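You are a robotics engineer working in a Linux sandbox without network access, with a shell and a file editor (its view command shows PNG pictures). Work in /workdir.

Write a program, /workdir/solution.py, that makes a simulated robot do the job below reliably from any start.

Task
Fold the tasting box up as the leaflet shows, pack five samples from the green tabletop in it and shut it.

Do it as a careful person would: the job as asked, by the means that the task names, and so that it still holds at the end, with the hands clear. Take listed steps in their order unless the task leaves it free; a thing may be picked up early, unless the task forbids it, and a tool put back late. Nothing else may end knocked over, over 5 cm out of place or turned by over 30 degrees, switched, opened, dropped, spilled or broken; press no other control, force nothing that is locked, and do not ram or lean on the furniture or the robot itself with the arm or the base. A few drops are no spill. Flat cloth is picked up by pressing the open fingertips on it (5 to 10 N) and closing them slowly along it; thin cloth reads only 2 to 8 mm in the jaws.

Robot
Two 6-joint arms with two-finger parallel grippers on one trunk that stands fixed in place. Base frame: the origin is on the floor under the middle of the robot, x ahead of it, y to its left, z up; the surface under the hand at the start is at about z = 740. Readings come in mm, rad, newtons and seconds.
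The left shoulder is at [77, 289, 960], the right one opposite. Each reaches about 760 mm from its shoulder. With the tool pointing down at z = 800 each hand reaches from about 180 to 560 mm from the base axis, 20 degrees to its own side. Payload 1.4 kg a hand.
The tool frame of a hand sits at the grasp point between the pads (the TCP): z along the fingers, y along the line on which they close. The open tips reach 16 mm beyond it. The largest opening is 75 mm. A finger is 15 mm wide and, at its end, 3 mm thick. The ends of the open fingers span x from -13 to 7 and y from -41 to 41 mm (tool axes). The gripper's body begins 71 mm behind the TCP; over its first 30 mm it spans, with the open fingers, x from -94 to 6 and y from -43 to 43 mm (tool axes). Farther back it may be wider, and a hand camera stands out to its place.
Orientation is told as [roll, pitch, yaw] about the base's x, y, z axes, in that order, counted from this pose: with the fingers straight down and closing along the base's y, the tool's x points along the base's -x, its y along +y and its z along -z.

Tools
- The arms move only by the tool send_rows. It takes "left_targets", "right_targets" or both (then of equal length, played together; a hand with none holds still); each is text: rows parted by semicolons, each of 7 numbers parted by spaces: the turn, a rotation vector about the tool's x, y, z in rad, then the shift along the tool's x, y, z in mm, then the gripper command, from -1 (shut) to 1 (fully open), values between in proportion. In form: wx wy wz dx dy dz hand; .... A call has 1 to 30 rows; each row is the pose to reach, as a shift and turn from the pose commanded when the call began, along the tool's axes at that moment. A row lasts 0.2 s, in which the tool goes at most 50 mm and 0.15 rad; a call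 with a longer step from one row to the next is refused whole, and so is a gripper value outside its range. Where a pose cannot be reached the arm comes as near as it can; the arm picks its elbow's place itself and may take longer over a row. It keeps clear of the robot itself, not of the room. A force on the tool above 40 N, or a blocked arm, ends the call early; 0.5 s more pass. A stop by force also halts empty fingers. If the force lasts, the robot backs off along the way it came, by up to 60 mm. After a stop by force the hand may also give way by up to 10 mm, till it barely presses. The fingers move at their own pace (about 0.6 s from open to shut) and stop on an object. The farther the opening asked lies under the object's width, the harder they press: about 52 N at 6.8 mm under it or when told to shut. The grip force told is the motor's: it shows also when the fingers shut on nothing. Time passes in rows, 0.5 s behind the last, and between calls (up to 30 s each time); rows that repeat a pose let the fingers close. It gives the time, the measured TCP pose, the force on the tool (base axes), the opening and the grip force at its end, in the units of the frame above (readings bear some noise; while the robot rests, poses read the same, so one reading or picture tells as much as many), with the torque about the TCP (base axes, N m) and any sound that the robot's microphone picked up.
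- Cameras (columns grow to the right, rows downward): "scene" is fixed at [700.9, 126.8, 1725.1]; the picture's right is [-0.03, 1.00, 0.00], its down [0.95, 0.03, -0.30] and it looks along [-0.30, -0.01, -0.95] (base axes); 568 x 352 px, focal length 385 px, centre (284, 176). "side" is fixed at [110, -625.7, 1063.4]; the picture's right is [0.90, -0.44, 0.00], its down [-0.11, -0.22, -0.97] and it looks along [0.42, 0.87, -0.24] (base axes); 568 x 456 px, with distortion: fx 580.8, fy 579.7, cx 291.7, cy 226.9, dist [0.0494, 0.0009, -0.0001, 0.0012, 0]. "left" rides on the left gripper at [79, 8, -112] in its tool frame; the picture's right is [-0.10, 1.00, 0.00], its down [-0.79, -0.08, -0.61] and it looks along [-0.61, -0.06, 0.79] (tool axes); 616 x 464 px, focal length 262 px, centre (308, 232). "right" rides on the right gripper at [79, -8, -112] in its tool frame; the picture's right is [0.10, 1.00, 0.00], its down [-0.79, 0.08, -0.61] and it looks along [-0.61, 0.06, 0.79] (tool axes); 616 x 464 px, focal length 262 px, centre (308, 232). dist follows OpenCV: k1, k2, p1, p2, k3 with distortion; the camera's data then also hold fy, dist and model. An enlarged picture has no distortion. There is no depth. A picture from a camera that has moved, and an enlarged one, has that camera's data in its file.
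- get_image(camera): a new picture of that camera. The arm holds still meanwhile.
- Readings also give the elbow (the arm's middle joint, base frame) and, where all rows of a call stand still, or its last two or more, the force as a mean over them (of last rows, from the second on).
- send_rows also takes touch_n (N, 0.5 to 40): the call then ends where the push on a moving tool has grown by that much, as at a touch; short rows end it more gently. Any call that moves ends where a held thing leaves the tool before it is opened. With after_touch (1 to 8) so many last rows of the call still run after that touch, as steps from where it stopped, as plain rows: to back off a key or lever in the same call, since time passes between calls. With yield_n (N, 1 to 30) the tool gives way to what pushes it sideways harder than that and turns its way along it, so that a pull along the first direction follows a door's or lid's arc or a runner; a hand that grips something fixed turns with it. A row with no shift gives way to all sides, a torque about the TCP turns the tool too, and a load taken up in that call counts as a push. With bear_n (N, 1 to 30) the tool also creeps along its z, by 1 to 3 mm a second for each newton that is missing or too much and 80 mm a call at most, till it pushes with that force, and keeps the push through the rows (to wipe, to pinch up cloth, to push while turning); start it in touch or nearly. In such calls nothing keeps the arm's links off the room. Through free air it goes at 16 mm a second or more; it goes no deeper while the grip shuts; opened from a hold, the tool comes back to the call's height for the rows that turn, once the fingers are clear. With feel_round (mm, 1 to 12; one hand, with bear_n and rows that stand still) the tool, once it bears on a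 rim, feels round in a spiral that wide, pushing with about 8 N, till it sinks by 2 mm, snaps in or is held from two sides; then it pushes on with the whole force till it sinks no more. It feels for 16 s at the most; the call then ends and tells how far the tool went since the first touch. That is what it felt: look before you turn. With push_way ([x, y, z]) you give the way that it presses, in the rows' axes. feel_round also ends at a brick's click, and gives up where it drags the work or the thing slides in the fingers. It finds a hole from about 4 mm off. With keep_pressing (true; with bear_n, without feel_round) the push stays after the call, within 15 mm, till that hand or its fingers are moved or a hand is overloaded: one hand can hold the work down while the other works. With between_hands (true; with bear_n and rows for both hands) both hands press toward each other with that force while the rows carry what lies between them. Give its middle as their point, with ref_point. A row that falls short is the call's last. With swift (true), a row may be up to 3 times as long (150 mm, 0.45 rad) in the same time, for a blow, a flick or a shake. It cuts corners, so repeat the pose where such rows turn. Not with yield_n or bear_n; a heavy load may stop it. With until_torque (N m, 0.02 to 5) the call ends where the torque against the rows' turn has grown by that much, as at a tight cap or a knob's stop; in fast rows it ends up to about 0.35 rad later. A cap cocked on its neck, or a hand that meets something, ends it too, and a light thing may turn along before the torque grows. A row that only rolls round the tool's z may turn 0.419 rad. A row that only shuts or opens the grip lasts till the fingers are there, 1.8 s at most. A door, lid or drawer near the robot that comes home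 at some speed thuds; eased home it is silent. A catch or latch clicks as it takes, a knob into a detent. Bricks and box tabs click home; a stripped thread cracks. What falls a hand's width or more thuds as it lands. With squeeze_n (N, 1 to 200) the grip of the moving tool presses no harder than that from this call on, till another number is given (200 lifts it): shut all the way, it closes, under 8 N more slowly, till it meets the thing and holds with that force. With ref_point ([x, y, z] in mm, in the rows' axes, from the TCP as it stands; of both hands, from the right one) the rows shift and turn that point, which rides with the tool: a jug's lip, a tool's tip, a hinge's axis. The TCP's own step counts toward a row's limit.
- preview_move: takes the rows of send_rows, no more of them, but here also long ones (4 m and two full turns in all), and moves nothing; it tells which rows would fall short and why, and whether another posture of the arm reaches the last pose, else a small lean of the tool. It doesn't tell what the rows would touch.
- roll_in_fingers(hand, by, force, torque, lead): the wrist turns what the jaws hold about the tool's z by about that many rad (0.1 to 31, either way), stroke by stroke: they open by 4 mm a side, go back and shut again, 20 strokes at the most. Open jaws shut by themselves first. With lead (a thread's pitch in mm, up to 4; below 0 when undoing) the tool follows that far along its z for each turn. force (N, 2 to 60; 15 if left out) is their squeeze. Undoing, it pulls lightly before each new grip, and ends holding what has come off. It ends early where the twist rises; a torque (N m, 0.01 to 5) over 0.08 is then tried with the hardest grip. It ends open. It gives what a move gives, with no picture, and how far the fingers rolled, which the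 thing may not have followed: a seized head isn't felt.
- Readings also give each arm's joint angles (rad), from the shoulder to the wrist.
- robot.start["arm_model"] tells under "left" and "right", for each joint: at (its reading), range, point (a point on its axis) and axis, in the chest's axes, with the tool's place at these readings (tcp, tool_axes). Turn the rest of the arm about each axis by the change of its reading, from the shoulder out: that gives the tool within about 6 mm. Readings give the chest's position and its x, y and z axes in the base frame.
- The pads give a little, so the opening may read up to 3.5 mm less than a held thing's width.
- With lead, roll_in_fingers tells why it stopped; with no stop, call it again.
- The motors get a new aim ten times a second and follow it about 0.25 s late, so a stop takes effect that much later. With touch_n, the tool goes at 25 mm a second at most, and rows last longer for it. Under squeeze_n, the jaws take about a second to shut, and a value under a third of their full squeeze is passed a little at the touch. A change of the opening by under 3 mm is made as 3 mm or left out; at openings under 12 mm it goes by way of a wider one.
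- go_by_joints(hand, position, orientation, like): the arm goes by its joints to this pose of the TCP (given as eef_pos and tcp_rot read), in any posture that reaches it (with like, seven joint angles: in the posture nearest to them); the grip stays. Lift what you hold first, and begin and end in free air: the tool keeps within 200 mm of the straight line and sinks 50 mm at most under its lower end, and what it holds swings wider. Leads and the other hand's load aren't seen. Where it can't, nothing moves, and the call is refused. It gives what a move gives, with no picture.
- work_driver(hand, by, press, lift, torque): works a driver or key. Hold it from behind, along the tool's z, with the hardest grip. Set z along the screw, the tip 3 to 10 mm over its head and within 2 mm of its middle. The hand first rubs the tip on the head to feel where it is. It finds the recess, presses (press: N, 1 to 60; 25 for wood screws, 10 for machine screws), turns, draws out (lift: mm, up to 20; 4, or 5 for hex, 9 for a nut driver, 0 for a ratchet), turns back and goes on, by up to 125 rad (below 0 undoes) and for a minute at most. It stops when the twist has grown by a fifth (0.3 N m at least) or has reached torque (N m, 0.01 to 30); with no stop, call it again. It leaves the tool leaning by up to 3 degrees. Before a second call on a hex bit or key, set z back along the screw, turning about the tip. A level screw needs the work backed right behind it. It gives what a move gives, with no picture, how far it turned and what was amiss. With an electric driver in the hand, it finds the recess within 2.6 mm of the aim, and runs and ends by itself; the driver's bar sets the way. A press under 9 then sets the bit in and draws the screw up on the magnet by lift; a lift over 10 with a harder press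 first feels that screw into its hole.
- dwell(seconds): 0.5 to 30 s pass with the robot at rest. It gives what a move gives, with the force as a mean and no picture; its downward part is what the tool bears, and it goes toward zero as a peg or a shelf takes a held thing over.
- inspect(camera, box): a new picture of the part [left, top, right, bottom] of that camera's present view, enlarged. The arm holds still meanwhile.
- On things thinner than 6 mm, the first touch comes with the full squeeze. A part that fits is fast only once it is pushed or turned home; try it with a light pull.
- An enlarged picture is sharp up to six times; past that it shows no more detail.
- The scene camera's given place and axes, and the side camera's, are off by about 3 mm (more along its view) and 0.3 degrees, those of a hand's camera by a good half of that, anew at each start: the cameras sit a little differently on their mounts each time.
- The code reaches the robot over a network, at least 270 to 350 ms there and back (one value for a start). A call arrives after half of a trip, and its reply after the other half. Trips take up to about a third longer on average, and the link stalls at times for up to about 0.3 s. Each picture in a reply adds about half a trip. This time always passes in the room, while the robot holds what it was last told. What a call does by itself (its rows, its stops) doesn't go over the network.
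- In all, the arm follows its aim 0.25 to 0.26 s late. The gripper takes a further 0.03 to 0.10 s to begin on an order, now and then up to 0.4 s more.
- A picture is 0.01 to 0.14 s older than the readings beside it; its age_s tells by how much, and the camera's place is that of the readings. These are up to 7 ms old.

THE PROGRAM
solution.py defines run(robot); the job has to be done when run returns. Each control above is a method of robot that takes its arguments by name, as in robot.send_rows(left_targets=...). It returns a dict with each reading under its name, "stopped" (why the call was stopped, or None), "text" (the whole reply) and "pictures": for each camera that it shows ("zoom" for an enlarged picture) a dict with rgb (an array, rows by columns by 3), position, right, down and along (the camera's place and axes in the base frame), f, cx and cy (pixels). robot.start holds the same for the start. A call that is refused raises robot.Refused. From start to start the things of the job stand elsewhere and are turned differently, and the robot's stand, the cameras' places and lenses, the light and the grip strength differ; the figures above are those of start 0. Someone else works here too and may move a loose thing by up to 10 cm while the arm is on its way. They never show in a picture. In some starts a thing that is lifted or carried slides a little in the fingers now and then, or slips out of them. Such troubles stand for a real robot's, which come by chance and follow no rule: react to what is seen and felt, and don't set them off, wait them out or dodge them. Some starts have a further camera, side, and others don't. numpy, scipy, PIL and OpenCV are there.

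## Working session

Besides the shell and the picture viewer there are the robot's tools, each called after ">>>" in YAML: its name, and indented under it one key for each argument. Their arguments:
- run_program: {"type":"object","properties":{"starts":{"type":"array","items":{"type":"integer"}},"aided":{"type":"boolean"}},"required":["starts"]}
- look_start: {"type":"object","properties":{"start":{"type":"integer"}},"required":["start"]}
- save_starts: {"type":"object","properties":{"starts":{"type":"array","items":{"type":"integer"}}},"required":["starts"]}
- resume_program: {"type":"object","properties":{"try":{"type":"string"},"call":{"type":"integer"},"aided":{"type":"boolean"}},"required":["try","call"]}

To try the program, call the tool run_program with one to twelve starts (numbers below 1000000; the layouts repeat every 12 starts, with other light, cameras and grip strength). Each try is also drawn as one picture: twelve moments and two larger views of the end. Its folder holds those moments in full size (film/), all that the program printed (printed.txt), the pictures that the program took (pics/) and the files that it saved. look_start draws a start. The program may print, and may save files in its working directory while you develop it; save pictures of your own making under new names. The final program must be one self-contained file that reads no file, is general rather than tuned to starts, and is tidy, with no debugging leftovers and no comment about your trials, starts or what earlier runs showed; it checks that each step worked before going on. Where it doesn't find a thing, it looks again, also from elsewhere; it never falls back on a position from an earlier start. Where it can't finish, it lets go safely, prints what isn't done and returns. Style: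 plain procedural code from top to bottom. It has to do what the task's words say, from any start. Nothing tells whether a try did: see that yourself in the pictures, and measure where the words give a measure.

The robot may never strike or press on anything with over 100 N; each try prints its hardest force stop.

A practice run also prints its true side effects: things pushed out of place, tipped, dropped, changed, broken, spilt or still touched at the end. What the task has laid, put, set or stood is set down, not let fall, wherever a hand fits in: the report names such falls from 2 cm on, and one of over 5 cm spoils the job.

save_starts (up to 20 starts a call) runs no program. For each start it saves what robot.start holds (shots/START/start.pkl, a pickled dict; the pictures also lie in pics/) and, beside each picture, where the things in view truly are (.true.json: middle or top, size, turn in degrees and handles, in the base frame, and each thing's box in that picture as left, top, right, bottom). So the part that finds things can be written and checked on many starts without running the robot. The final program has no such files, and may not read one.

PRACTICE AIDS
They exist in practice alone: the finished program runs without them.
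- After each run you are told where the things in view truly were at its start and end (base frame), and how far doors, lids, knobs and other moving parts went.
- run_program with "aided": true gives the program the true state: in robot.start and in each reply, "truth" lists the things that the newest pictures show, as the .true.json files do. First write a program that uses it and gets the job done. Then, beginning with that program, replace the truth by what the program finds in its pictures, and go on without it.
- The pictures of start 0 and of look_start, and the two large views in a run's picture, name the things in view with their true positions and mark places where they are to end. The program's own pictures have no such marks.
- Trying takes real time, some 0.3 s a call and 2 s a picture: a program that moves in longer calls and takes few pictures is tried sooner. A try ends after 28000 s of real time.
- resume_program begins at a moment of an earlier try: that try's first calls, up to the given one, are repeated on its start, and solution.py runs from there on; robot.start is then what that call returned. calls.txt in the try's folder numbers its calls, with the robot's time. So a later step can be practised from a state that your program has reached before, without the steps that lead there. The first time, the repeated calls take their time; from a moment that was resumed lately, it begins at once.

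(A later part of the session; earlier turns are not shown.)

```bash
cd /workdir; cat dev/final/a_*.py dev/final/b_*.py dev/final/c_*.py
```

```text
"""Folds the tasting box as its leaflet shows, packs five samples in it and shuts it.

Lengths are in mm. The box's frame has its origin under the middle of its floor, u along the front wall
(the 'near' end at -u, the 'far' end at +u), v from the front wall toward the lid, and z up.
"""
from types import SimpleNamespace

import cv2
import numpy as np
from scipy import ndimage
from scipy.optimize import least_squares
from scipy.spatial import cKDTree
from scipy.spatial.transform import Rotation

L, R = 'left', 'right'
SIGN = {L: 1.0, R: -1.0}
TABLE = 740.0
S = SimpleNamespace()


class Stuck(Exception):
    """A step that could not be done."""


# ---------------------------------------------------------------- poses

DOWN = np.diag([-1.0, 1.0, -1.0])
X, Y, Z = np.eye(3)


def pose(turn=None, place=(0, 0, 0)):
    T = np.eye(4)
    if turn is not None:
        T[:3, :3] = turn
    T[:3, 3] = place
    return T


def shift(*by):
    return pose(None, np.hstack(by))


def inv(T):
    return pose(T[:3, :3].T, -T[:3, :3].T @ T[:3, 3])


def apply(T, points):
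    return np.asarray(points, float) @ T[:3, :3].T + T[:3, 3]


def rot(axis, rad):
    x, y, z = axis
    K = np.array([[0, -z, y], [z, 0, -x], [-y, x, 0]])
    return np.eye(3) + np.sin(rad) * K + (1 - np.cos(rad)) * K @ K


def turn_about(point, axis, degrees):
    turn = rot(axis, np.radians(degrees))
    return pose(turn, point - turn @ point)


def from_vector(x):
    return pose(Rotation.from_rotvec(x[:3]).as_matrix(), x[3:6])


def turn_vector(T):
    return Rotation.from_matrix(T[:3, :3]).as_rotvec()


def blend(A, B, part, at=(0, 0, 0)):
    """The pose that far from A to B, with the tool's point `at` on a straight line."""
    turn = A[:3, :3] @ Rotation.from_rotvec(turn_vector(inv(A) @ B) * part).as_matrix()
    return pose(turn, (1 - part) * apply(A, at) + part * apply(B, at) - turn @ at)


def steps(A, B, mm, rad):
    D = inv(A) @ B
    return int(max(1, np.ceil(np.linalg.norm(D[:3, 3]) / mm), np.ceil(np.linalg.norm(turn_vector(D)) / rad)))


# ---------------------------------------------------------------- the arms

JOINT_LOW = np.array([-2.583, -1.536, 0.035, -1.536, 0.035, -2.059])
JOINT_HIGH = np.array([3.019, 2.059, 3.054, 1.536, 3.107, 2.059])
JOINT_ZERO = np.array([0, 0, np.pi / 2, 0, np.pi / 2, 0])
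JOINT_PLACES = np.array([[0, 0, 0], [20, 0, 0], [20, 0, 264], [265, 0, 324], [339, 0, 324], [339, 0, 324.0]])
TOOL_AT_ZERO = pose(rot(Y, np.pi / 2), (505.3, 0, 280))
LINK_KG = np.array([0, 1.47, 0.98, 0.47, 0.4, 0.7])


def arm_base(hand):
    return np.array([60, 300 * SIGN[hand], 960])


def chain(hand, q):
    """The tool's pose for these joint angles, and a point and the direction of each joint's axis."""
    s = SIGN[hand]
    T, places, axes = shift(arm_base(hand)), [], []
    for place, axis, rad in zip(JOINT_PLACES, (-s * Z, Y, Y, Y, s * Z, -s * X), q - JOINT_ZERO):
        places.append(apply(T, place))
        axes.append(T[:3, :3] @ axis)
        T = T @ turn_about(place, axis, np.degrees(rad))
    return T @ TOOL_AT_ZERO, np.array(places), np.array(axes)


def jacobian(hand, q):
    T, places, axes = chain(hand, q)
    return np.vstack([np.cross(axes, T[:3, 3] - places).T, axes.T])


def weight_torques(hand, q):
    T, places, axes = chain(hand, q)
    middles = np.vstack([places[0], (places[1:4] + places[2:5]) / 2, places[4] + np.outer([10, 80], T[:3, 2])])
    levers = np.cumsum((LINK_KG[:, None] * middles)[::-1], 0)[::-1] - np.cumsum(LINK_KG[::-1])[::-1, None] * places
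    return (np.cross(levers, -9.81e-3 * Z) * axes).sum(1)


def solve_joints(hand, T):
    """Elbow-up joint angles for a tool pose, and how far (rad, or mm / 100) they stay within the arm's limits."""
    s = SIGN[hand]
    wrist = T[:3, 3] - 166.3 * T[:3, 2] - 44 * T[:3, 0] - arm_base(hand)
    bearing = np.arctan2(wrist[1], wrist[0])
    turn = rot(Z, -bearing) @ T[:3, :3]
    swing = np.arcsin(np.clip(turn[1, 2], -1, 1))
    pitch = (np.arctan2(-turn[2, 2], turn[0, 2]) + np.pi / 2) % (2 * np.pi) - np.pi / 2
    x = rot(Z, -swing) @ rot(Y, -pitch) @ turn[:, 0]
    out, up = np.hypot(*wrist[:2]) - 20 - 74 * np.cos(pitch), wrist[2] + 74 * np.sin(pitch)
    upper, fore, span = 264.0, np.hypot(245, 60), np.hypot(out, up)
    bend = np.arccos(np.clip((span ** 2 - upper ** 2 - fore ** 2) / (2 * upper * fore), -1, 1))
    shoulder = np.arctan2(out, up) - np.arctan2(fore * np.sin(bend), upper + fore * np.cos(bend))
    elbow = bend + np.arctan2(60, 245)
    q = np.array([-s * bearing, shoulder, elbow, pitch - shoulder - elbow + np.pi / 2, np.pi / 2 + s * swing,
                  -s * np.arctan2(x[1], -x[2])])
    return q, min((q - JOINT_LOW).min(), (JOINT_HIGH - q).min(), (upper + fore - span) / 100)


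# What sets the true hand apart from its reading, in mrad and mm: joint offsets, sag per N m of weight,
# backlash, the place of the arm's base, and the camera's place on its mount.
USUAL_ERRORS = np.r_[np.zeros(6), 0, 1, 1, 8, 17, 0, -3.7, -1.2, -0.8, -0.8, -0.8, -0.5, 0, -19, 0, 0, 0, -3, np.zeros(6)]
ERROR_SPREAD = np.r_[8, 10, 10, 30, 30, 30, 0.01, 1, 1, 5, 10, 0.01, [1] * 6, 8, 10, 8, 12, 10, 6, [3] * 3, [1.7] * 3]


def true_tool(hand, q, drag=0, errors=None):
    """Where the tool truly is at these joint readings; drag (-1 to 1) is the way each motor last pulled."""
    e = S.arm[hand].errors if errors is None else errors
    T = chain(hand, q + (e[:6] + e[6:12] * weight_torques(hand, q) + e[12:18] * drag) / 1000)[0]
    return shift(arm_base(hand)) @ from_vector(np.r_[e[18:21] / 1000, e[21:24]]) @ shift(-arm_base(hand)) @ T


def joints_for(hand, T):
    """The joint readings at which the tool truly has this pose, and their margin."""
    aim = T
    for _ in range(2):
        aim = aim @ inv(true_tool(hand, solve_joints(hand, aim)[0])) @ T
    return solve_joints(hand, aim)


def read_pose(reply, hand):
    turn = Rotation.from_euler('xyz', reply[hand + '_tcp_rot']).as_matrix() @ DOWN
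    return pose(turn, reply[hand + '_eef_pos'])


# ---------------------------------------------------------------- the hands' shape, in the tool's frame

TIP = np.array([-3.0, 0, 16])


def fingertip(side, width):
    return TIP + (0, side * width / 2, 0)


def block(xs, ys, zs):
    return np.array([(x, y, z) for x in xs for y in ys for z in zs], float)


def hand_parts(width):
    """The corners of convex parts: two fingers, their carriages, the body, the motor and the camera."""
    finger = np.vstack([block((-13, 7), (0, 3), [16]), block((-94, 6), (0, 23), [-49])])
    carriage = block((-94, 6), (0, 25), (-49, -65))
    parts = [(part + (0, width / 2, 0)) * (1, side, 1) for part in (finger, carriage) for side in (1, -1)]
    return parts + [block((-94, 6), (-43, 43), (-62, -80)), block((-74, -14), (-30, 30), (-80, -150)),
                    block((64, 94), (-22, 22), (-96, -128))]
# ---------------------------------------------------------------- the box and the samples

CARD = 3.0
NEAR, FAR = -1, 1
END = {NEAR: 'near', FAR: 'far'}
SIDE_U, SIDE_HEIGHT, EAR_V, WALL_V, LID_V, FLAP_V = 96.5, 51.0, 73.3, 76.5, 127.7, 270.2


def mirrored(points):
    return points + [(-u, v) for u, v in points[::-1]]


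def make_panels():
    """name: (parent, a point of the crease, the crease's axis, outline), in the flat blank."""
    panels = {
        'floor': (None, None, None, mirrored([(96.5, -76.5), (96.5, 76.5)])),
        'front': ('floor', -WALL_V * Y, -X, mirrored([(96.5, -76.5), (97.6, -82), (97.6, -127.5)])),
        'top': ('front', -127.5 * Y, -X, mirrored([(93.6, -127.5), (93.6, -134.3)])),
        'inner': ('top', -134.3 * Y, -X, mirrored([(93.5, -134.3), (90.7, -182.5), (70.5, -182.5), (68.8, -185.4),
                                                   (37.2, -185.4), (35.5, -182.5)])),
        'back': ('floor', WALL_V * Y, X, mirrored([(96.3, 76.5), (96.3, 127.7)])),
        'lid': ('back', LID_V * Y, X, mirrored([(92.2, 127.7), (92.2, 270.2)])),
        'flap': ('lid', FLAP_V * Y, X, mirrored([(86.8, 270.2), (75.3, 312.4)])),
    }
    side = np.array([(96.5, -73.3), (147.3, -73.3), (147.3, 73.3), (96.5, 73.3)])
    ear = np.array([(99.5, 73.3), (145.3, 73.3), (145.3, 112.5), (135.2, 131.8), (99.5, 131.8)])
    wing = np.array([(92.2, 134), (100.5, 135.5), (109, 141), (117.5, 151), (126, 164), (134.6, 180.7),
                     (134.6, 246.7), (92.2, 263)])
    for s, end in END.items():
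        panels[end + ' side'] = ('floor', s * SIDE_U * X, -s * Y, side * (s, 1))
        panels[end + ' front ear'] = (end + ' side', -EAR_V * Y, -X, ear * (s, -1))
        panels[end + ' back ear'] = (end + ' side', EAR_V * Y, X, ear * (s, 1))
        panels[end + ' wing'] = ('lid', s * 92.2 * X, -s * Y, wing * (s, 1))
    return panels


PANELS = make_panels()
CREASES = list(PANELS)[1:]
PLACE = ('x', 'y', 'yaw')


def frame_of(thing):
    """The frame of a box or sample, given as a dict of x, y, yaw and perhaps z, tilt and roll (degrees)."""
    turn = rot(Z, np.radians(thing['yaw'])) @ rot(X, np.radians(thing.get('tilt', 0)))
    turn = turn @ rot(Y, np.radians(thing.get('roll', 0)))
    return pose(turn, (thing['x'], thing['y'], TABLE + thing.get('z', 0)))


def panel_frames(box):
    """Each panel's frame; the box's dict also holds the creases' angles under the panels' names."""
    frames = {'floor': frame_of(box) @ shift(0, 0, CARD / 2)}
    for name, (parent, point, axis, _) in PANELS.items():
        if parent:
            frames[name] = frames[parent] @ turn_about(point, axis, box.get(name, 0))
    return frames


def make_shape(plates, frames, is_thing, is_ground):
    """A thing made of plates (part, outline, lowest z, highest z), with points on their edges and inside them."""
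    layers, rim, inside = [], [], []
    names = list(dict.fromkeys(plate[0] for plate in plates))
    for name, outline, low, high in plates:
        part, outline = names.index(name), np.array(outline, float)
        following = np.roll(outline, -1, 0)
        edges = [(np.r_[a, z], np.r_[b, z]) for z in (low, high) for a, b in zip(outline, following)]
        layers += [(part, np.c_[outline, [z] * len(outline)]) for z in np.linspace(low, high, 2 + int(high - low) // 2)]
        for a, b in edges:
            length = np.linalg.norm(b - a)
            count = int(length / 5)
            rim += [np.r_[part, a + (b - a) * (k + 0.5) / count, (b - a) / length] for k in range(count)]
        pitch = max(6.0, np.ptp(outline, axis=0).min() / 5)
        grid = [np.arange(a + pitch / 2, b, pitch) for a, b in zip(outline.min(0), outline.max(0))]
        inside += [(part, u, v, (low + high) / 2) for u in grid[0] for v in grid[1]
                   if cv2.pointPolygonTest(outline.astype(np.float32), (u, v), False) > 0]
    return SimpleNamespace(names=names, frames=frames, layers=layers, rim=np.array(rim), inside=np.array(inside),
                           is_thing=is_thing, is_ground=is_ground)


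BOX = make_shape([(name, panel[3], -CARD / 2, CARD / 2) for name, panel in PANELS.items()], panel_frames,
                 lambda view: view.card, lambda view: view.green + view.wood)
SAMPLE = make_shape([('body', mirrored([(11.5, -19), (11.5, 41)]), 1, 21), ('body', mirrored([(6, -42), (6, -19)]), 6, 16)],
                    lambda sample: {'body': frame_of(sample)}, lambda view: view.clear - view.green,
                    lambda view: view.green)


def placed(shape, thing, rows):
    """Points of the shape, given as rows of (part, u, v, z), in the base frame."""
    frames = shape.frames(thing)
    T = np.array([frames[name] for name in shape.names])[rows[:, 0].astype(int)]
    return np.einsum('nij,nj->ni', T[:, :3, :3], rows[:, 1:4]) + T[:, :3, 3]
# ---------------------------------------------------------------- pictures

def ramp(x, low, high):
    return np.clip((x - low) / (high - low), 0, 1)


def log_colours(rgb):
    rgb = cv2.GaussianBlur(rgb.astype(np.float32), (0, 0), 0.8) + 4
    return np.log(rgb[..., :2] / rgb[..., 1:]), rgb.max(2)


def colour_cast(rgb):
    """The colour that this camera gives to grey: the point from which green, card and wood fan out."""
    colours, brightness = log_colours(rgb)
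    counts = np.histogram2d(*colours[brightness > 50].T, bins=200, range=[(-1, 1)] * 2)[0]
    a, b = np.meshgrid(*[np.linspace(-0.6, 0.6, 121)] * 2, indexing='ij')
    hue, depth = np.degrees(np.arctan2(b, a)), np.hypot(a, b)
    fan = np.exp(-((a - 0.03) ** 2 + (b - 0.03) ** 2) / 0.003) - 0.5 * ((hue > 145) | (hue < 5)) * ramp(depth, 0.03, 0.1)
    for way, low, high in ((122, 0.12, 0.35), (59, 0.22, 0.55), (30, 0.25, 0.6)):
        fan += np.exp(-(depth * np.radians(hue - way) / 0.04) ** 2) * (depth > low) * (depth < high)
    score = cv2.filter2D(np.sqrt(counts), -1, fan, borderType=cv2.BORDER_CONSTANT)[60:140, 60:140]
    return (np.array(np.unravel_index(score.argmax(), score.shape)) - 39.5) / 100


def camera_pose(picture):
    turn = Rotation.from_matrix(np.c_[picture['right'], picture['down'], picture['along']]).as_matrix()
    return pose(turn, picture['position'])


def make_view(picture, cast):
    """A picture with its camera's pose, and how much each pixel looks like card, tabletop and wood."""
    rgb, f, centre = picture['rgb'], picture['f'], np.array([picture['cx'], picture['cy']]) - 0.5
    if picture.get('dist') is not None:
        lens, plain = (np.array([[f, 0, centre[0]], [0, fy, centre[1]], [0, 0, 1]]) for fy in (picture['fy'], f))
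        rgb = cv2.undistort(rgb, lens, np.array(picture['dist'], float), None, plain)
    colours, brightness = log_colours(rgb)
    colours -= cast.astype(np.float32)
    hue = np.degrees(np.arctan2(colours[..., 1], colours[..., 0]))
    depth = np.linalg.norm(colours, axis=2)

    def like(a, b, c, d, least):
        return ramp(hue, a, b) * ramp(hue, d, c) * ramp(depth, least, 2 * least) * ramp(brightness, 22, 45)

    return SimpleNamespace(camera=camera_pose(picture), f=f, centre=centre, colours=colours, clear=np.ones_like(depth),
                           card=like(40, 48, 82, 94, 0.08), green=like(86, 98, 150, 170, 0.045),
                           wood=like(8, 16, 36, 44, 0.1))


def project(view, points):
    """Pixels of points in the base frame; those behind the camera fall far outside the picture."""
    p = apply(inv(view.camera), points)
    return np.where(p[..., 2:] > 5, view.centre + view.f * p[..., :2] / np.maximum(p[..., 2:], 5), -9999.0)


def on_plane(view, pixels, z):
    """The points at this height over the table that these pixels show."""
    rays = np.c_[(pixels - view.centre) / view.f, np.ones(len(pixels))] @ view.camera[:3, :3].T
    return view.camera[:3, 3] + rays * (TABLE + z - view.camera[2, 3]) / np.minimum(rays[:, 2:], -1e-3)


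def blank_out(view, parts, margin):
    """Takes the pixels that these convex parts cover out of the view."""
    mask = np.zeros(view.card.shape, np.uint8)
    for part in parts:
        pixels = project(view, part)
        if pixels.min() > -9000:
            cv2.fillConvexPoly(mask, cv2.convexHull(np.clip(pixels, -9000, 9000).astype(np.int32)), 1)
    clear = ndimage.distance_transform_edt(mask == 0) > margin if mask.any() else 1
    for image in (view.card, view.green, view.wood, view.clear):
        image *= clear


def values(image, pixels):
    return ndimage.map_coordinates(image, [pixels[..., 1], pixels[..., 0]], order=1)


def silhouette(view, shape, thing, scale=2):
    mask = np.zeros([int(scale * n) for n in view.card.shape], np.uint8)
    frames = shape.frames(thing)
    for part, outline in shape.layers:
        p = apply(inv(view.camera) @ frames[shape.names[part]], outline)
        if p[:, 2].min() < 10:
            cut = []
            for a, b in zip(p, np.roll(p, -1, 0)):
                cut += [a] * bool(a[2] >= 10)
                if (a[2] >= 10) != (b[2] >= 10):
                    cut.append(a + (b - a) * (10 - a[2]) / (b[2] - a[2]))
            p = np.array(cut)
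        if len(p):
            pixels = (view.centre + view.f * p[:, :2] / p[:, 2:] + 0.5) * scale - 0.5
            cv2.fillPoly(mask, [np.round(pixels * 8).astype(np.int32)], 1, shift=3)
    return mask


def outline_points(view, shape, thing):
    """The shape's rim points that lie on its outline in this view, their pixels and their outward directions."""
    rim = shape.rim
    pixels = project(view, placed(shape, thing, rim))
    along = project(view, placed(shape, thing, rim[:, :4] + np.c_[0 * rim[:, 0], rim[:, 4:]])) - pixels
    length = np.linalg.norm(along, axis=1)
    normals = along[:, ::-1] * (1, -1) / np.maximum(length, 1e-6)[:, None]
    probes = pixels[:, None] + np.array([-4, -1.5, 1.5, 3, 5, -3, -5])[:, None] * normals[:, None]
    covered = values(silhouette(view, shape, thing), (probes + 0.5) * 2 - 0.5) > 0
    plus = covered[:, :2].all(1) & ~covered[:, 2:5].any(1)
    minus = covered[:, 2:4].all(1) & ~covered[:, [1, 5, 6]].any(1)
    in_picture = ((pixels > 6) & (pixels < np.array(view.card.shape[::-1]) - 7)).all(1)
    keep = (plus | minus) & in_picture & (length > 0.1)
    return rim[keep], pixels[keep], (normals * np.where(plus, 1, -1)[:, None])[keep]


def find_edges(view, shape, thing, reach):
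    """For points of the outline: where the thing meets the ground, within `reach` pixels across the outline."""
    rim, pixels, normals = outline_points(view, shape, thing)
    offsets = np.arange(-reach - 4, reach + 4.1, 0.5)
    lines = pixels[:, None] + offsets[:, None] * normals[:, None]
    within = ndimage.uniform_filter1d(values(shape.is_thing(view), lines), 5, axis=1)[:, 2:-14]
    beyond = ndimage.uniform_filter1d(values(shape.is_ground(view), lines), 5, axis=1)[:, 14:-2]
    score = within * beyond * (1 - 0.3 * np.abs(offsets[8:-8]) / reach)
    score = ndimage.gaussian_filter1d(score, 2, axis=1)
    best, rows = score.argmax(1), np.arange(len(rim))[:, None]
    window = lines[rows, best[:, None] + np.arange(17)]
    colours = np.stack([values(view.colours[..., k], window) for k in (0, 1)], -1)
    inner, outer = colours[:, :3].mean(1, keepdims=True), colours[:, -3:].mean(1, keepdims=True)
    share = np.clip(((colours - outer) * (inner - outer)).sum(2) / (((inner - outer) ** 2).sum(2) + 1e-6), 0, 1)
    edge = offsets[best + 8] + (share.sum(1) - 8.5) / 2
    found = score.max(1, initial=0) > 0.35
    return rim[found], normals[found], (pixels + edge[:, None] * normals)[found]


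def refine(views, shape, thing, spread, reaches=(16, 10, 6, 4, 3)):
    """Fits the entries of `thing` named in `spread` (how far each may be off) to its outline. Also their covariance."""
    names, thing = list(spread), dict(thing)
    prior, weights = np.array([thing.get(name, 0.0) for name in names]), 1 / np.array(list(spread.values())) ** 2
    x = prior.copy()
    for reach in reaches:
        edges = [find_edges(view, shape, thing, reach) for view in views]

        def misses(x):
            guess = {**thing, **dict(zip(names, x))}
            return np.concatenate([((project(view, placed(shape, guess, rim)) - goals) * normals).sum(1)
                                   for view, (rim, normals, goals) in zip(views, edges)])

        miss = misses(x)
        J = np.array([(misses(x + 0.01 * step) - miss) / 0.01 for step in np.eye(len(x))]).T
        change = np.zeros(len(x))
        for scale in np.geomspace(reach, max(0.7, reach / 5), 6):
            w = 0.25 / (1 + ((miss + J @ change) / scale) ** 2) ** 2
            information = J.T @ (w[:, None] * J) + np.diag(weights)
            change = -np.linalg.solve(information, J.T @ (w * miss) + weights * (x - prior))
        x = x + change
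        thing.update(zip(names, x.tolist()))
    return thing, np.linalg.inv(information)


def agreement(views, shape, thing):
    """How many points of the outline the pictures bear out, and how many they contradict."""
    good = bad = 0
    for view in views:
        rim, pixels, normals = outline_points(view, shape, thing)
        own, ground = shape.is_thing(view), shape.is_ground(view)
        across = normals * np.clip(3.5 * view.f / apply(inv(view.camera), placed(shape, thing, rim))[:, 2:], 3.5, 8)
        within, beyond = pixels - across, pixels + across
        good += ((values(own, within) > 0.5) & (values(ground, beyond) > 0.5)).sum()
        bad += ((values(ground, within) > 0.5) | ((values(view.card, beyond) > 0.5) & (shape is BOX))).sum()
    return int(good), int(bad)


def search(views, shape, thing, mm, degrees):
    """The place within that distance and turn at which the thing covers most of its colour and least of the ground."""
    evidence = [ndimage.uniform_filter(shape.is_thing(view) - 1.5 * shape.is_ground(view), 5) for view in views]
    thing = dict(thing)
    while True:
        count = int(np.clip(mm / 12, 4, 20))
        grid = np.stack(np.meshgrid(*[np.linspace(-mm, mm, 2 * count + 1)] * 2, [0]), -1).reshape(-1, 3)
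        best = []
        for yaw in thing['yaw'] + np.linspace(-degrees, degrees, 2 * int(np.clip(degrees / 6, 3, 30)) + 1):
            points = placed(shape, {**thing, 'yaw': yaw}, shape.inside)[None] + grid[:, None]
            score = sum(values(e, project(view, points)).sum(1) for view, e in zip(views, evidence))
            score -= np.linalg.norm(grid, axis=1) / 50 + abs(yaw - thing['yaw']) / 20
            best.append((score.max(), yaw, *grid[score.argmax()]))
        _, thing['yaw'], dx, dy, _ = max(best)
        thing['x'] += dx
        thing['y'] += dy
        if mm < 25:
            return thing
        mm, degrees = 20, 6


def scan(views, box, name, angles):
    """The angle of this crease at which the box's silhouette fits the pictures best."""
    evidence = [cv2.resize(view.card - view.green - view.wood, None, fx=0.5, fy=0.5, interpolation=cv2.INTER_AREA)
                for view in views]

    def score(angle):
        masks = [silhouette(view, BOX, {**box, name: angle}, 0.5) for view in views]
        covered = sum((e[:len(m), :m.shape[1]] * m).sum() for e, m in zip(evidence, masks))
        return covered - abs(angle - box.get(name, 0)) / 2

    return float(max(angles, key=score))
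```

```bash
cd /workdir; cat dev/final/d_*.py dev/final/e_*.py
```

```text
# ---------------------------------------------------------------- moving
# Rows are queued for each arm and then played together. Each command lies beyond the pose that is wanted
# by what the joints' friction and the wanted push will take up in the soft joints.

STIFFNESS = np.array([80, 80, 80, 10, 10, 10.0])
USUAL_FRICTION = np.array([4, 22, 17, 9, 9, 9]) / 1000
CORNERS = np.vstack(hand_parts(75))


class Halted(Stuck):
    """A move that ended early or cannot be made."""


def begin(robot):
    S.robot, S.reply, S.arm, S.heard = robot, robot.start, {}, ''
    for hand in SIGN:
        command = read_pose(robot.start, hand)
        S.arm[hand] = SimpleNamespace(command=command, errors=USUAL_ERRORS, friction=USUAL_FRICTION, width=75.0,
                                      mount=inv(command) @ camera_pose(robot.start['pictures'][hand]))
        forget_rows(hand)
        S.arm[hand].lost = False


def forget_rows(hand):
    arm = S.arm[hand]
    arm.command = read_pose(S.reply, hand)
    arm.aim, arm.push, arm.slip, arm.rows, arm.lost = here(hand), np.zeros(6), np.zeros(6), [], True


def joints_now(hand):
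    """The joint readings, and the way each motor pulls (-1 to 1)."""
    q = solve_joints(hand, read_pose(S.reply, hand))[0]
    return q, np.tanh((solve_joints(hand, S.arm[hand].command)[0] - q) / 0.005)


def here(hand):
    return true_tool(hand, *joints_now(hand))


def opening(hand):
    return S.reply[hand + '_gripper_width']


def room_behind(T):
    """How far a hand in this pose stays ahead of the robot's trunk."""
    x, _, z = apply(T, CORNERS).T
    return (x - np.interp(z, (875, 910), (164, 129))).min()


def reachable(hand, T, margin=0.03):
    q, spare = joints_for(hand, T)
    return spare > margin and room_behind(chain(hand, q)[0]) > 100 * margin


def wrench(T, force, point):
    """A force at a point (both in the base frame) as force and torque at the TCP of pose T."""
    return np.r_[force, np.cross(point - T[:3, 3], force)]


def glide(hand, T=None, mm=30, rad=0.13, push=None, width=None, rows=1, at=TIP):
    """Queues a straight move of the tool's point `at`, in steps of mm and rad, building up a force there or a wrench."""
    arm = S.arm[hand]
    T = arm.aim if T is None else T
    push = np.zeros(6) if push is None else wrench(T, push, apply(T, at)) if len(push) == 3 else push
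    arm.width = arm.width if width is None else width
    count = max(rows, steps(arm.aim, T, mm, rad))
    before = joints_for(hand, arm.aim)[0]
    for part in np.arange(1, count + 1) / count:
        q, margin = joints_for(hand, blend(arm.aim, T, part, at))
        if margin < -0.02:
            raise Halted(f'the {hand} hand cannot reach there')
        arm.slip, before = np.clip(arm.slip + (q - before) / 0.004, -1, 1), q
        torques = jacobian(hand, q).T @ (arm.push + (push - arm.push) * part) / 1000
        last, command = last_row(hand), chain(hand, q + arm.friction * arm.slip + torques / STIFFNESS)[0]
        command = shift(max(0, -room_behind(command)), 0, 0) @ command
        pieces = steps(last, command, 48, 0.145)
        arm.rows += [(blend(last, command, (k + 1) / pieces), arm.width) for k in range(pieces)]
    arm.aim, arm.push = T, push


def last_row(hand):
    arm = S.arm[hand]
    return arm.rows[-1][0] if arm.rows else arm.command


def wait(hand, count, width=None):
    arm = S.arm[hand]
    arm.width = arm.width if width is None else width
    arm.rows += [(last_row(hand), arm.width)] * count


def together():
    """Makes the rows that are queued next begin at the same time for both hands."""
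    count = max(len(arm.rows) for arm in S.arm.values())
    for hand, arm in S.arm.items():
        wait(hand, count - len(arm.rows))


def play(squeeze=None):
    """Sends all queued rows."""
    while any(arm.rows for arm in S.arm.values()):
        arms = {hand: arm for hand, arm in S.arm.items() if arm.rows}
        count, call = min(30, max(len(arm.rows) for arm in arms.values())), {}
        for hand, arm in arms.items():
            rows, arm.rows = (arm.rows + arm.rows[-1:] * count)[:count], arm.rows[count:]
            moves = [(inv(arm.command) @ T, np.clip(width / 37.5 - 1, -1, 1)) for T, width in rows]
            call[hand + '_targets'] = ';'.join(' '.join(f'{x:.5f}' for x in (*turn_vector(T), *T[:3, 3], grip))
                                               for T, grip in moves)
            arm.command = rows[-1][0]
        S.reply = S.robot.send_rows(**call, **({'squeeze_n': squeeze} if squeeze else {}))
        S.heard += str(S.reply.get('heard', ''))
        if S.reply['stopped'] or any('out of reach' in key for key in S.reply):
            for hand in arms:
                forget_rows(hand)
            raise Halted(S.reply['stopped'] or 'a pose was out of reach')


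def dwell(seconds):
    play()
    S.reply = S.robot.dwell(seconds=seconds)


def tip_height(T):
    return apply(T, TIP)[2] - TABLE


def rise(hand, height, mm=25):
    """Queues a move straight up, or as far up as the arm gets, till the fingertips are that high."""
    start = S.arm[hand].aim
    for up in np.arange(height - tip_height(start), 0, -10):
        if joints_for(hand, shift(0, 0, up) @ start)[1] > 0:
            return glide(hand, shift(0, 0, up) @ start, mm)


def regain(hand):
    """After a halt the commanded pose is unknown: commands the present one anew."""
    arm = S.arm[hand]
    play()
    command = chain(hand, joints_for(hand, arm.aim)[0])[0]
    S.reply = S.robot.go_by_joints(hand=hand, position=command[:3, 3].tolist(),
                                   orientation=Rotation.from_matrix(command[:3, :3] @ DOWN).as_euler('xyz').tolist())
    arm.command, arm.slip, arm.lost = command, np.zeros(6), False


def swing(hand, T, width=None):
    """Queues a move by the joints, along which the fingertips sink no lower than on a straight line."""
    start = S.arm[hand].aim
    a, (b, margin) = joints_for(hand, start)[0], joints_for(hand, T)
    if margin < -0.02:
        raise Halted(f'the {hand} hand cannot reach there')
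    count = max(steps(start, T, 42, 0.135), int(np.abs(b - a).max() / 0.135) + 1)
    for part in np.arange(1, count + 1) / count:
        P = true_tool(hand, a + (b - a) * part)
        up = max(0, tip_height(start) * (1 - part) + tip_height(T) * part - tip_height(P))
        clear = shift(max(0, min(30, room_behind(start), room_behind(T)) - room_behind(P)), 0, up) @ P
        glide(hand, clear if joints_for(hand, clear)[1] > 0 else P, 50, 0.15, width=width)
    S.arm[hand].aim = T


def travel(hand, T, height=90, width=None):
    """Queues a move to T through free air, with the fingertips at least that high on the way."""
    rise(hand, height)
    if S.arm[hand].lost:
        regain(hand)
    over = next((P for P in (shift(0, 0, up) @ T for up in np.arange(height - tip_height(T), 0, -10))
                 if joints_for(hand, P)[1] > 0.02), T)
    swing(hand, over, width)
    if over is not T:
        glide(hand, T)


def leaning(yaw, lean):
    """A tool that points down, turned by yaw, with its top leaning by (x, y) degrees."""
    return Rotation.from_rotvec([-lean[1], lean[0], 0], degrees=True).as_matrix() @ rot(Z, np.radians(yaw)) @ DOWN


def tool(point, yaw=0, lean=(0, 0), at=TIP, frame=None):
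    """The pose with the tool's point `at` on a point of the box's frame."""
    return (frame_of(S.box) if frame is None else frame) @ pose(leaning(yaw, lean), point) @ shift(-np.asarray(at))


def lean_to_reach(hand, pose_for, least=0):
    """The least lean toward the robot, in degrees, at which the hand reaches pose_for(lean) with some to spare."""
    return next((lean for lean in range(least, 46, 2) if reachable(hand, pose_for(lean), 0.06)), least)


def way(*vector):
    """A vector along the box's axes, in the base frame."""
    return frame_of(S.box)[:3, :3] @ vector


def park(hand, height=190, out=0):
    s = SIGN[hand]
    travel(hand, tool((280, (480 + out) * s, 195), 40 * s, frame=shift(0, 0, TABLE)), height, 75)
# ---------------------------------------------------------------- looking

def limb(a, b, radius):
    ball = np.vstack([np.eye(3), -np.eye(3), block(*[(-0.58, 0.58)] * 3)]) * radius
    return np.vstack([a + ball, b + ball])


def robot_parts(hand, own_camera=False):
    """The convex parts of this hand and arm where they are now."""
    parts = [apply(here(hand), part) for part in hand_parts(opening(hand))]
    if own_camera:
        return parts[:-1]
    joints = chain(hand, joints_now(hand)[0])[1]
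    return parts + [limb(a, b, 48) for a, b in zip(joints[1:4], joints[2:5])]


def take(camera, around=None):
    """A view from that camera without the robot in it, enlarged around these points if any are given."""
    for hand, arm in S.arm.items():
        wait(hand, 2 * bool(arm.rows))
    play()
    if around is None:
        S.reply = {**S.reply, **S.robot.get_image(camera=camera)}
        picture = S.reply['pictures'][camera]
    else:
        size, pixels = np.array(S.lens[camera].size), project(S.lens[camera], around)
        half = size / 2 * np.clip((np.ptp(pixels, axis=0) / size).max(), 1 / 5, 1)
        middle = np.clip((pixels.min(0) + pixels.max(0)) / 2, half, size - half)
        part = [int(x) for x in (*(middle - half), *(middle + half))]
        S.reply = {**S.reply, **S.robot.inspect(camera=camera, box=part)}
        picture = S.reply['pictures']['zoom']
    view = make_view(picture, S.lens[camera].cast)
    view.camera = hand_camera(camera, *joints_now(camera)) if camera in SIGN else S.lens[camera].camera
    blank_out(view, [part for hand in SIGN for part in robot_parts(hand, hand == camera)], 7)
    return view


def note_lenses(pictures):
    S.lens = {}
    for camera in ('scene', L, R):
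        picture = pictures[camera]
        S.lens[camera] = SimpleNamespace(cast=colour_cast(picture['rgb']), camera=camera_pose(picture), f=picture['f'],
                                         centre=np.array([picture['cx'], picture['cy']]), size=picture['rgb'].shape[1::-1])


def hand_camera(hand, q, drag=0, errors=None):
    e = S.arm[hand].errors if errors is None else errors
    return true_tool(hand, q, drag, e) @ S.arm[hand].mount @ from_vector(np.r_[e[24:27] / 1000, e[27:30]])


def surroundings(shape, thing, margin):
    points = placed(shape, thing, shape.rim[::4])
    return np.vstack([points + offset for offset in margin * np.array([X, Y, -X, -Y])])


def borne_out(views, shape, thing, least):
    good, bad = agreement(views, shape, thing)
    return good >= least and bad < 0.25 * good


def find_blank():
    """The flat blank's place, as the scene camera shows it. Its size there puts the camera's height right."""
    for out in (0, 70, -40):
        for hand in SIGN:
            park(hand, out=out)
        S.overview = take('scene')
        for degrees in (45, 180):
            box = search([S.overview], BOX, dict(dict.fromkeys(CREASES, 0.0), x=430, y=90, yaw=0), 260, degrees)
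            box = refine([S.overview], BOX, box, dict(x=20, y=20, z=15, yaw=6), (8, 5, 3, 3))[0]
            if borne_out([S.overview], BOX, box, 120):
                view = take('scene', surroundings(BOX, box, 25))
                box = refine([view], BOX, box, dict(x=8, y=8, z=15, yaw=2), (8, 4, 3))[0]
                S.overview.camera = S.lens['scene'].camera = shift(0, 0, -box.pop('z')) @ view.camera
                return box
    raise Stuck('the blank was not found')


def look(*hands, unsure=()):
    """Finds the box anew, by the scene camera and these hands' cameras; the creases in `unsure` may have any angle."""
    views = [take(hand) for hand in hands]
    for attempt in range(3):
        if attempt == 2:
            let_go()
            for hand in SIGN:
                park(hand)
            views = []
        views.append(take('scene', surroundings(BOX, S.box, 130 if attempt else 30)))
        box = search(views, BOX, S.box, 130 * attempt, 40 * attempt) if attempt else S.box
        spread = dict(x=12, y=12, yaw=5, **{name: 4 for name in CREASES if box[name] > 1})
        box = refine(views, BOX, box, spread, (16, 10, 6))[0]
        for name in unsure:
            box[name] = scan(views, box, name, np.arange(0, 101, 5))
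            spread[name] = 8
        box = refine(views, BOX, box, spread, (8, 5, 3))[0]
        if borne_out(views, BOX, box, 60):
            moved = np.hypot(box['x'] - S.box['x'], box['y'] - S.box['y'])
            S.box = box
            return moved
    raise Stuck('the box was lost from sight')


# ---------------------------------------------------------------- the table and what lies on it

MAP = np.stack(np.meshgrid(np.arange(150, 850, 2.0), np.arange(-520, 560, 2.0), indexing='ij'), -1)


def from_above(view, image, z):
    """An image of the view as a map of the plane at this height over the table."""
    pixels = project(view, np.dstack([MAP, np.full(MAP.shape[:2], TABLE + z)])).astype(np.float32)
    return cv2.remap(image.astype(np.float32), pixels[..., 0], pixels[..., 1], cv2.INTER_LINEAR)


def large_parts(mask, width, area):
    labels = ndimage.label(ndimage.binary_opening(mask, np.ones((3, 3)), width // 4))[0]
    return (np.bincount(labels.ravel())[labels] * 4 > area) & (labels > 0)


def survey(view):
    """Notes the tabletop's outline, and the large things on it that are to be kept clear of."""
    green = large_parts(from_above(view, view.green, 0) > 0.5, 8, 6000)
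    corners = cv2.boxPoints(cv2.minAreaRect(MAP[green].astype(np.float32)))
    cut = [a + (b - a) * 85 / np.linalg.norm(b - a) for k in (1, -1) for a, b in zip(corners, np.roll(corners, k, 0))]
    S.table = cv2.convexHull(np.vstack([MAP[green], cut]).astype(np.float32))
    cells = np.argwhere(green)[:, ::-1]
    hull = cv2.convexHull(np.vstack([cells, cells + (0, 75)]).astype(np.int32))
    inside = cv2.fillConvexPoly(np.zeros(green.shape, np.uint8), hull, 1) > 0
    other = view.clear * (1 - view.green) * (ndimage.binary_dilation(silhouette(view, BOX, S.box, 1), iterations=3) == 0)
    S.covered = large_parts(inside & (from_above(view, other, 0) > 0.5), 44, 9000)
    S.fixtures = MAP[S.covered & ~ndimage.binary_erosion(S.covered)]


def within_table(point):
    """How far inside the tabletop's outline this point lies."""
    return cv2.pointPolygonTest(S.table, (float(point[0]), float(point[1])), True)


def over_table(u, v, box=None):
    return within_table(apply(frame_of(box or S.box), (u, v, 0)))


def spot_samples(view):
    """The samples that this view shows on the green tabletop."""
    ground = from_above(view, view.green + view.card, 14)
    other = from_above(view, view.clear, 14) - ground
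    a, b = np.meshgrid(*[np.arange(-60, 61, 2.0)] * 2, indexing='ij')
    yaws, scores = np.arange(-90, 90, 10), []
    for yaw in np.radians(yaws):
        u, v = np.abs(a * np.cos(yaw) + b * np.sin(yaw)), np.abs(b * np.cos(yaw) - a * np.sin(yaw))
        core, ring = (u < 10) & (v < 30), (u < 26) & (v < 58) & ((u > 19) | (v > 50))
        inside, around = cv2.filter2D(other, -1, core / core.sum()), cv2.filter2D(ground, -1, ring / ring.sum())
        scores.append((inside + around) * (inside > 0.55) * (around > 0.76))
    best, found = np.max(scores, 0) * ~ndimage.binary_dilation(S.covered, iterations=5), []
    while best.max() > 0:
        i, j = np.unravel_index(best.argmax(), best.shape)
        fits = [refine([view], SAMPLE, dict(x=MAP[i, j, 0], y=MAP[i, j, 1], yaw=yaws[np.argmax(scores, 0)[i, j]] + turn),
                       dict(x=10, y=10, yaw=10), (6, 4, 3))[0] for turn in (0, 180)]
        sample = max(fits, key=lambda fit: np.subtract(*agreement([view], SAMPLE, fit)))
        local = apply(inv(frame_of(sample)), np.dstack([MAP, 0 * best]))
        best[(np.abs(local[..., 0]) < 22) & (np.abs(local[..., 1]) < 60)] = best[i, j] = 0
        if within_table(MAP[i, j]) > 0 and borne_out([view], SAMPLE, sample, 10):
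            found.append(sample)
    return found


def find_samples():
    corners = block((200, 760), (-380, 80), [TABLE])
    S.samples = spot_samples(take('scene', corners))


def room_around(box, height=60):
    """The least distance from the box's parts under this height to the samples and the other things on the table."""
    points = placed(BOX, box, BOX.rim[::5])
    things = np.vstack([S.fixtures] + [placed(SAMPLE, sample, SAMPLE.rim)[:, :2] for sample in S.samples] + [(0, 0)])
    return cKDTree(things).query(points[points[:, 2] < TABLE + height, :2])[0].min()


# ---------------------------------------------------------------- calibration

def sighting_poses(hand, count):
    """Poses of unlike postures from which this hand's camera sees much of the flat blank's outline."""
    random, lens = np.random.default_rng(0), S.lens[hand]
    outline = placed(BOX, S.box, outline_points(S.overview, BOX, S.box)[0])
    poses, joints = [], []
    while len(poses) < 12 * count:
        x, y, z, yaw, lean_x, lean_y = random.uniform((220, -100, 75, -130, -45, -45), (560, 380, 200, 130, 45, 45))
        T = tool((x, y, z), yaw, (lean_x, lean_y), frame=shift(0, 0, TABLE))
        hull = apply(T, CORNERS)
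        if hull[:, 0].max() > S.box['x'] + 150 or hull[:, 2].min() < TABLE + 55 or room_behind(T) < 35:
            continue
        q, margin = solve_joints(hand, T)
        pixels = project(SimpleNamespace(camera=T @ S.arm[hand].mount, f=lens.f, centre=lens.centre), outline)
        seen = ((pixels > 20) & (pixels < np.array(lens.size) * (0.97, 0.52))).all(1)
        if margin > 0.12 and seen.mean() > 0.35 and np.hypot(x - 280, y + 480 * SIGN[hand]) > 330:
            poses.append(T)
            joints.append(q)
    apart = np.linalg.norm((np.array(joints)[:, None] - joints) * (2, 1.5, 1.5, 1, 1.5, 0.7), axis=2)
    chosen = [int(np.argmin(apart.sum(1)))]
    while len(chosen) < count:
        chosen.append(int(apart[chosen].min(0).argmax()))
    for k in range(1, count):
        chosen[k:] = sorted(chosen[k:], key=lambda i: apart[chosen[k - 1], i])
    return [poses[i] for i in chosen]


def fit_errors(hand, sightings):
    """The arm's errors that best explain where its camera was found to be; also each sighting's misfit."""
    def misfits(scaled):
        errors, rows = USUAL_ERRORS + scaled * ERROR_SPREAD, []
        for q, drag, camera, weight in sightings:
            T = inv(frame_of(S.box)) @ hand_camera(hand, q, drag, errors) @ inv(camera) @ frame_of(S.box)
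            rows.append(weight @ np.r_[T[:3, 3], np.degrees(turn_vector(T))])
        return np.array(rows)

    fit = least_squares(lambda x: np.r_[np.arcsinh(misfits(x).ravel() / 2) * 2, x],
                        (S.arm[hand].errors - USUAL_ERRORS) / ERROR_SPREAD, max_nfev=6)
    return USUAL_ERRORS + fit.x * ERROR_SPREAD, np.linalg.norm(misfits(fit.x), axis=1)


def calibrate(hand):
    """Learns the arm's errors and friction from looks at the flat blank. Tells whether they fit together."""
    arm, sightings, lags, misfit = S.arm[hand], [], [], None
    for T in sighting_poses(hand, 14):
        travel(hand, T, 75)
        wait(hand, 1)
        view = take(hand)
        q, drag = joints_now(hand)
        lags.append(np.where(np.abs(arm.slip) > 0.95, (solve_joints(hand, arm.command)[0] - q) * arm.slip, np.nan))
        box = search([view], BOX, S.box, 40, 9) if len(sightings) < 4 else S.box
        box, spread = refine([view], BOX, box, dict(x=25, y=25, z=20, tilt=4, roll=4, yaw=5), (24, 16, 10, 6, 4, 3))
        if borne_out([view], BOX, box, 60):
            axes = np.eye(6)
            axes[:3, :3] = frame_of(S.box)[:3, :3].T
            spread = axes @ spread @ axes.T + np.diag([0.4, 0.4, 0.4, 0.1, 0.1, 0.1]) ** 2
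            sightings.append((q, drag, frame_of(S.box) @ inv(frame_of(box)) @ view.camera,
                              np.linalg.cholesky(np.linalg.inv(spread)).T))
            arm.errors, misfit = fit_errors(hand, sightings)
            arm.aim = true_tool(hand, q)
    park(hand, 120)
    arm.friction = np.nanmedian(lags + [USUAL_FRICTION], axis=0)
    return len(sightings) >= 8 and np.median(misfit) < 4
```

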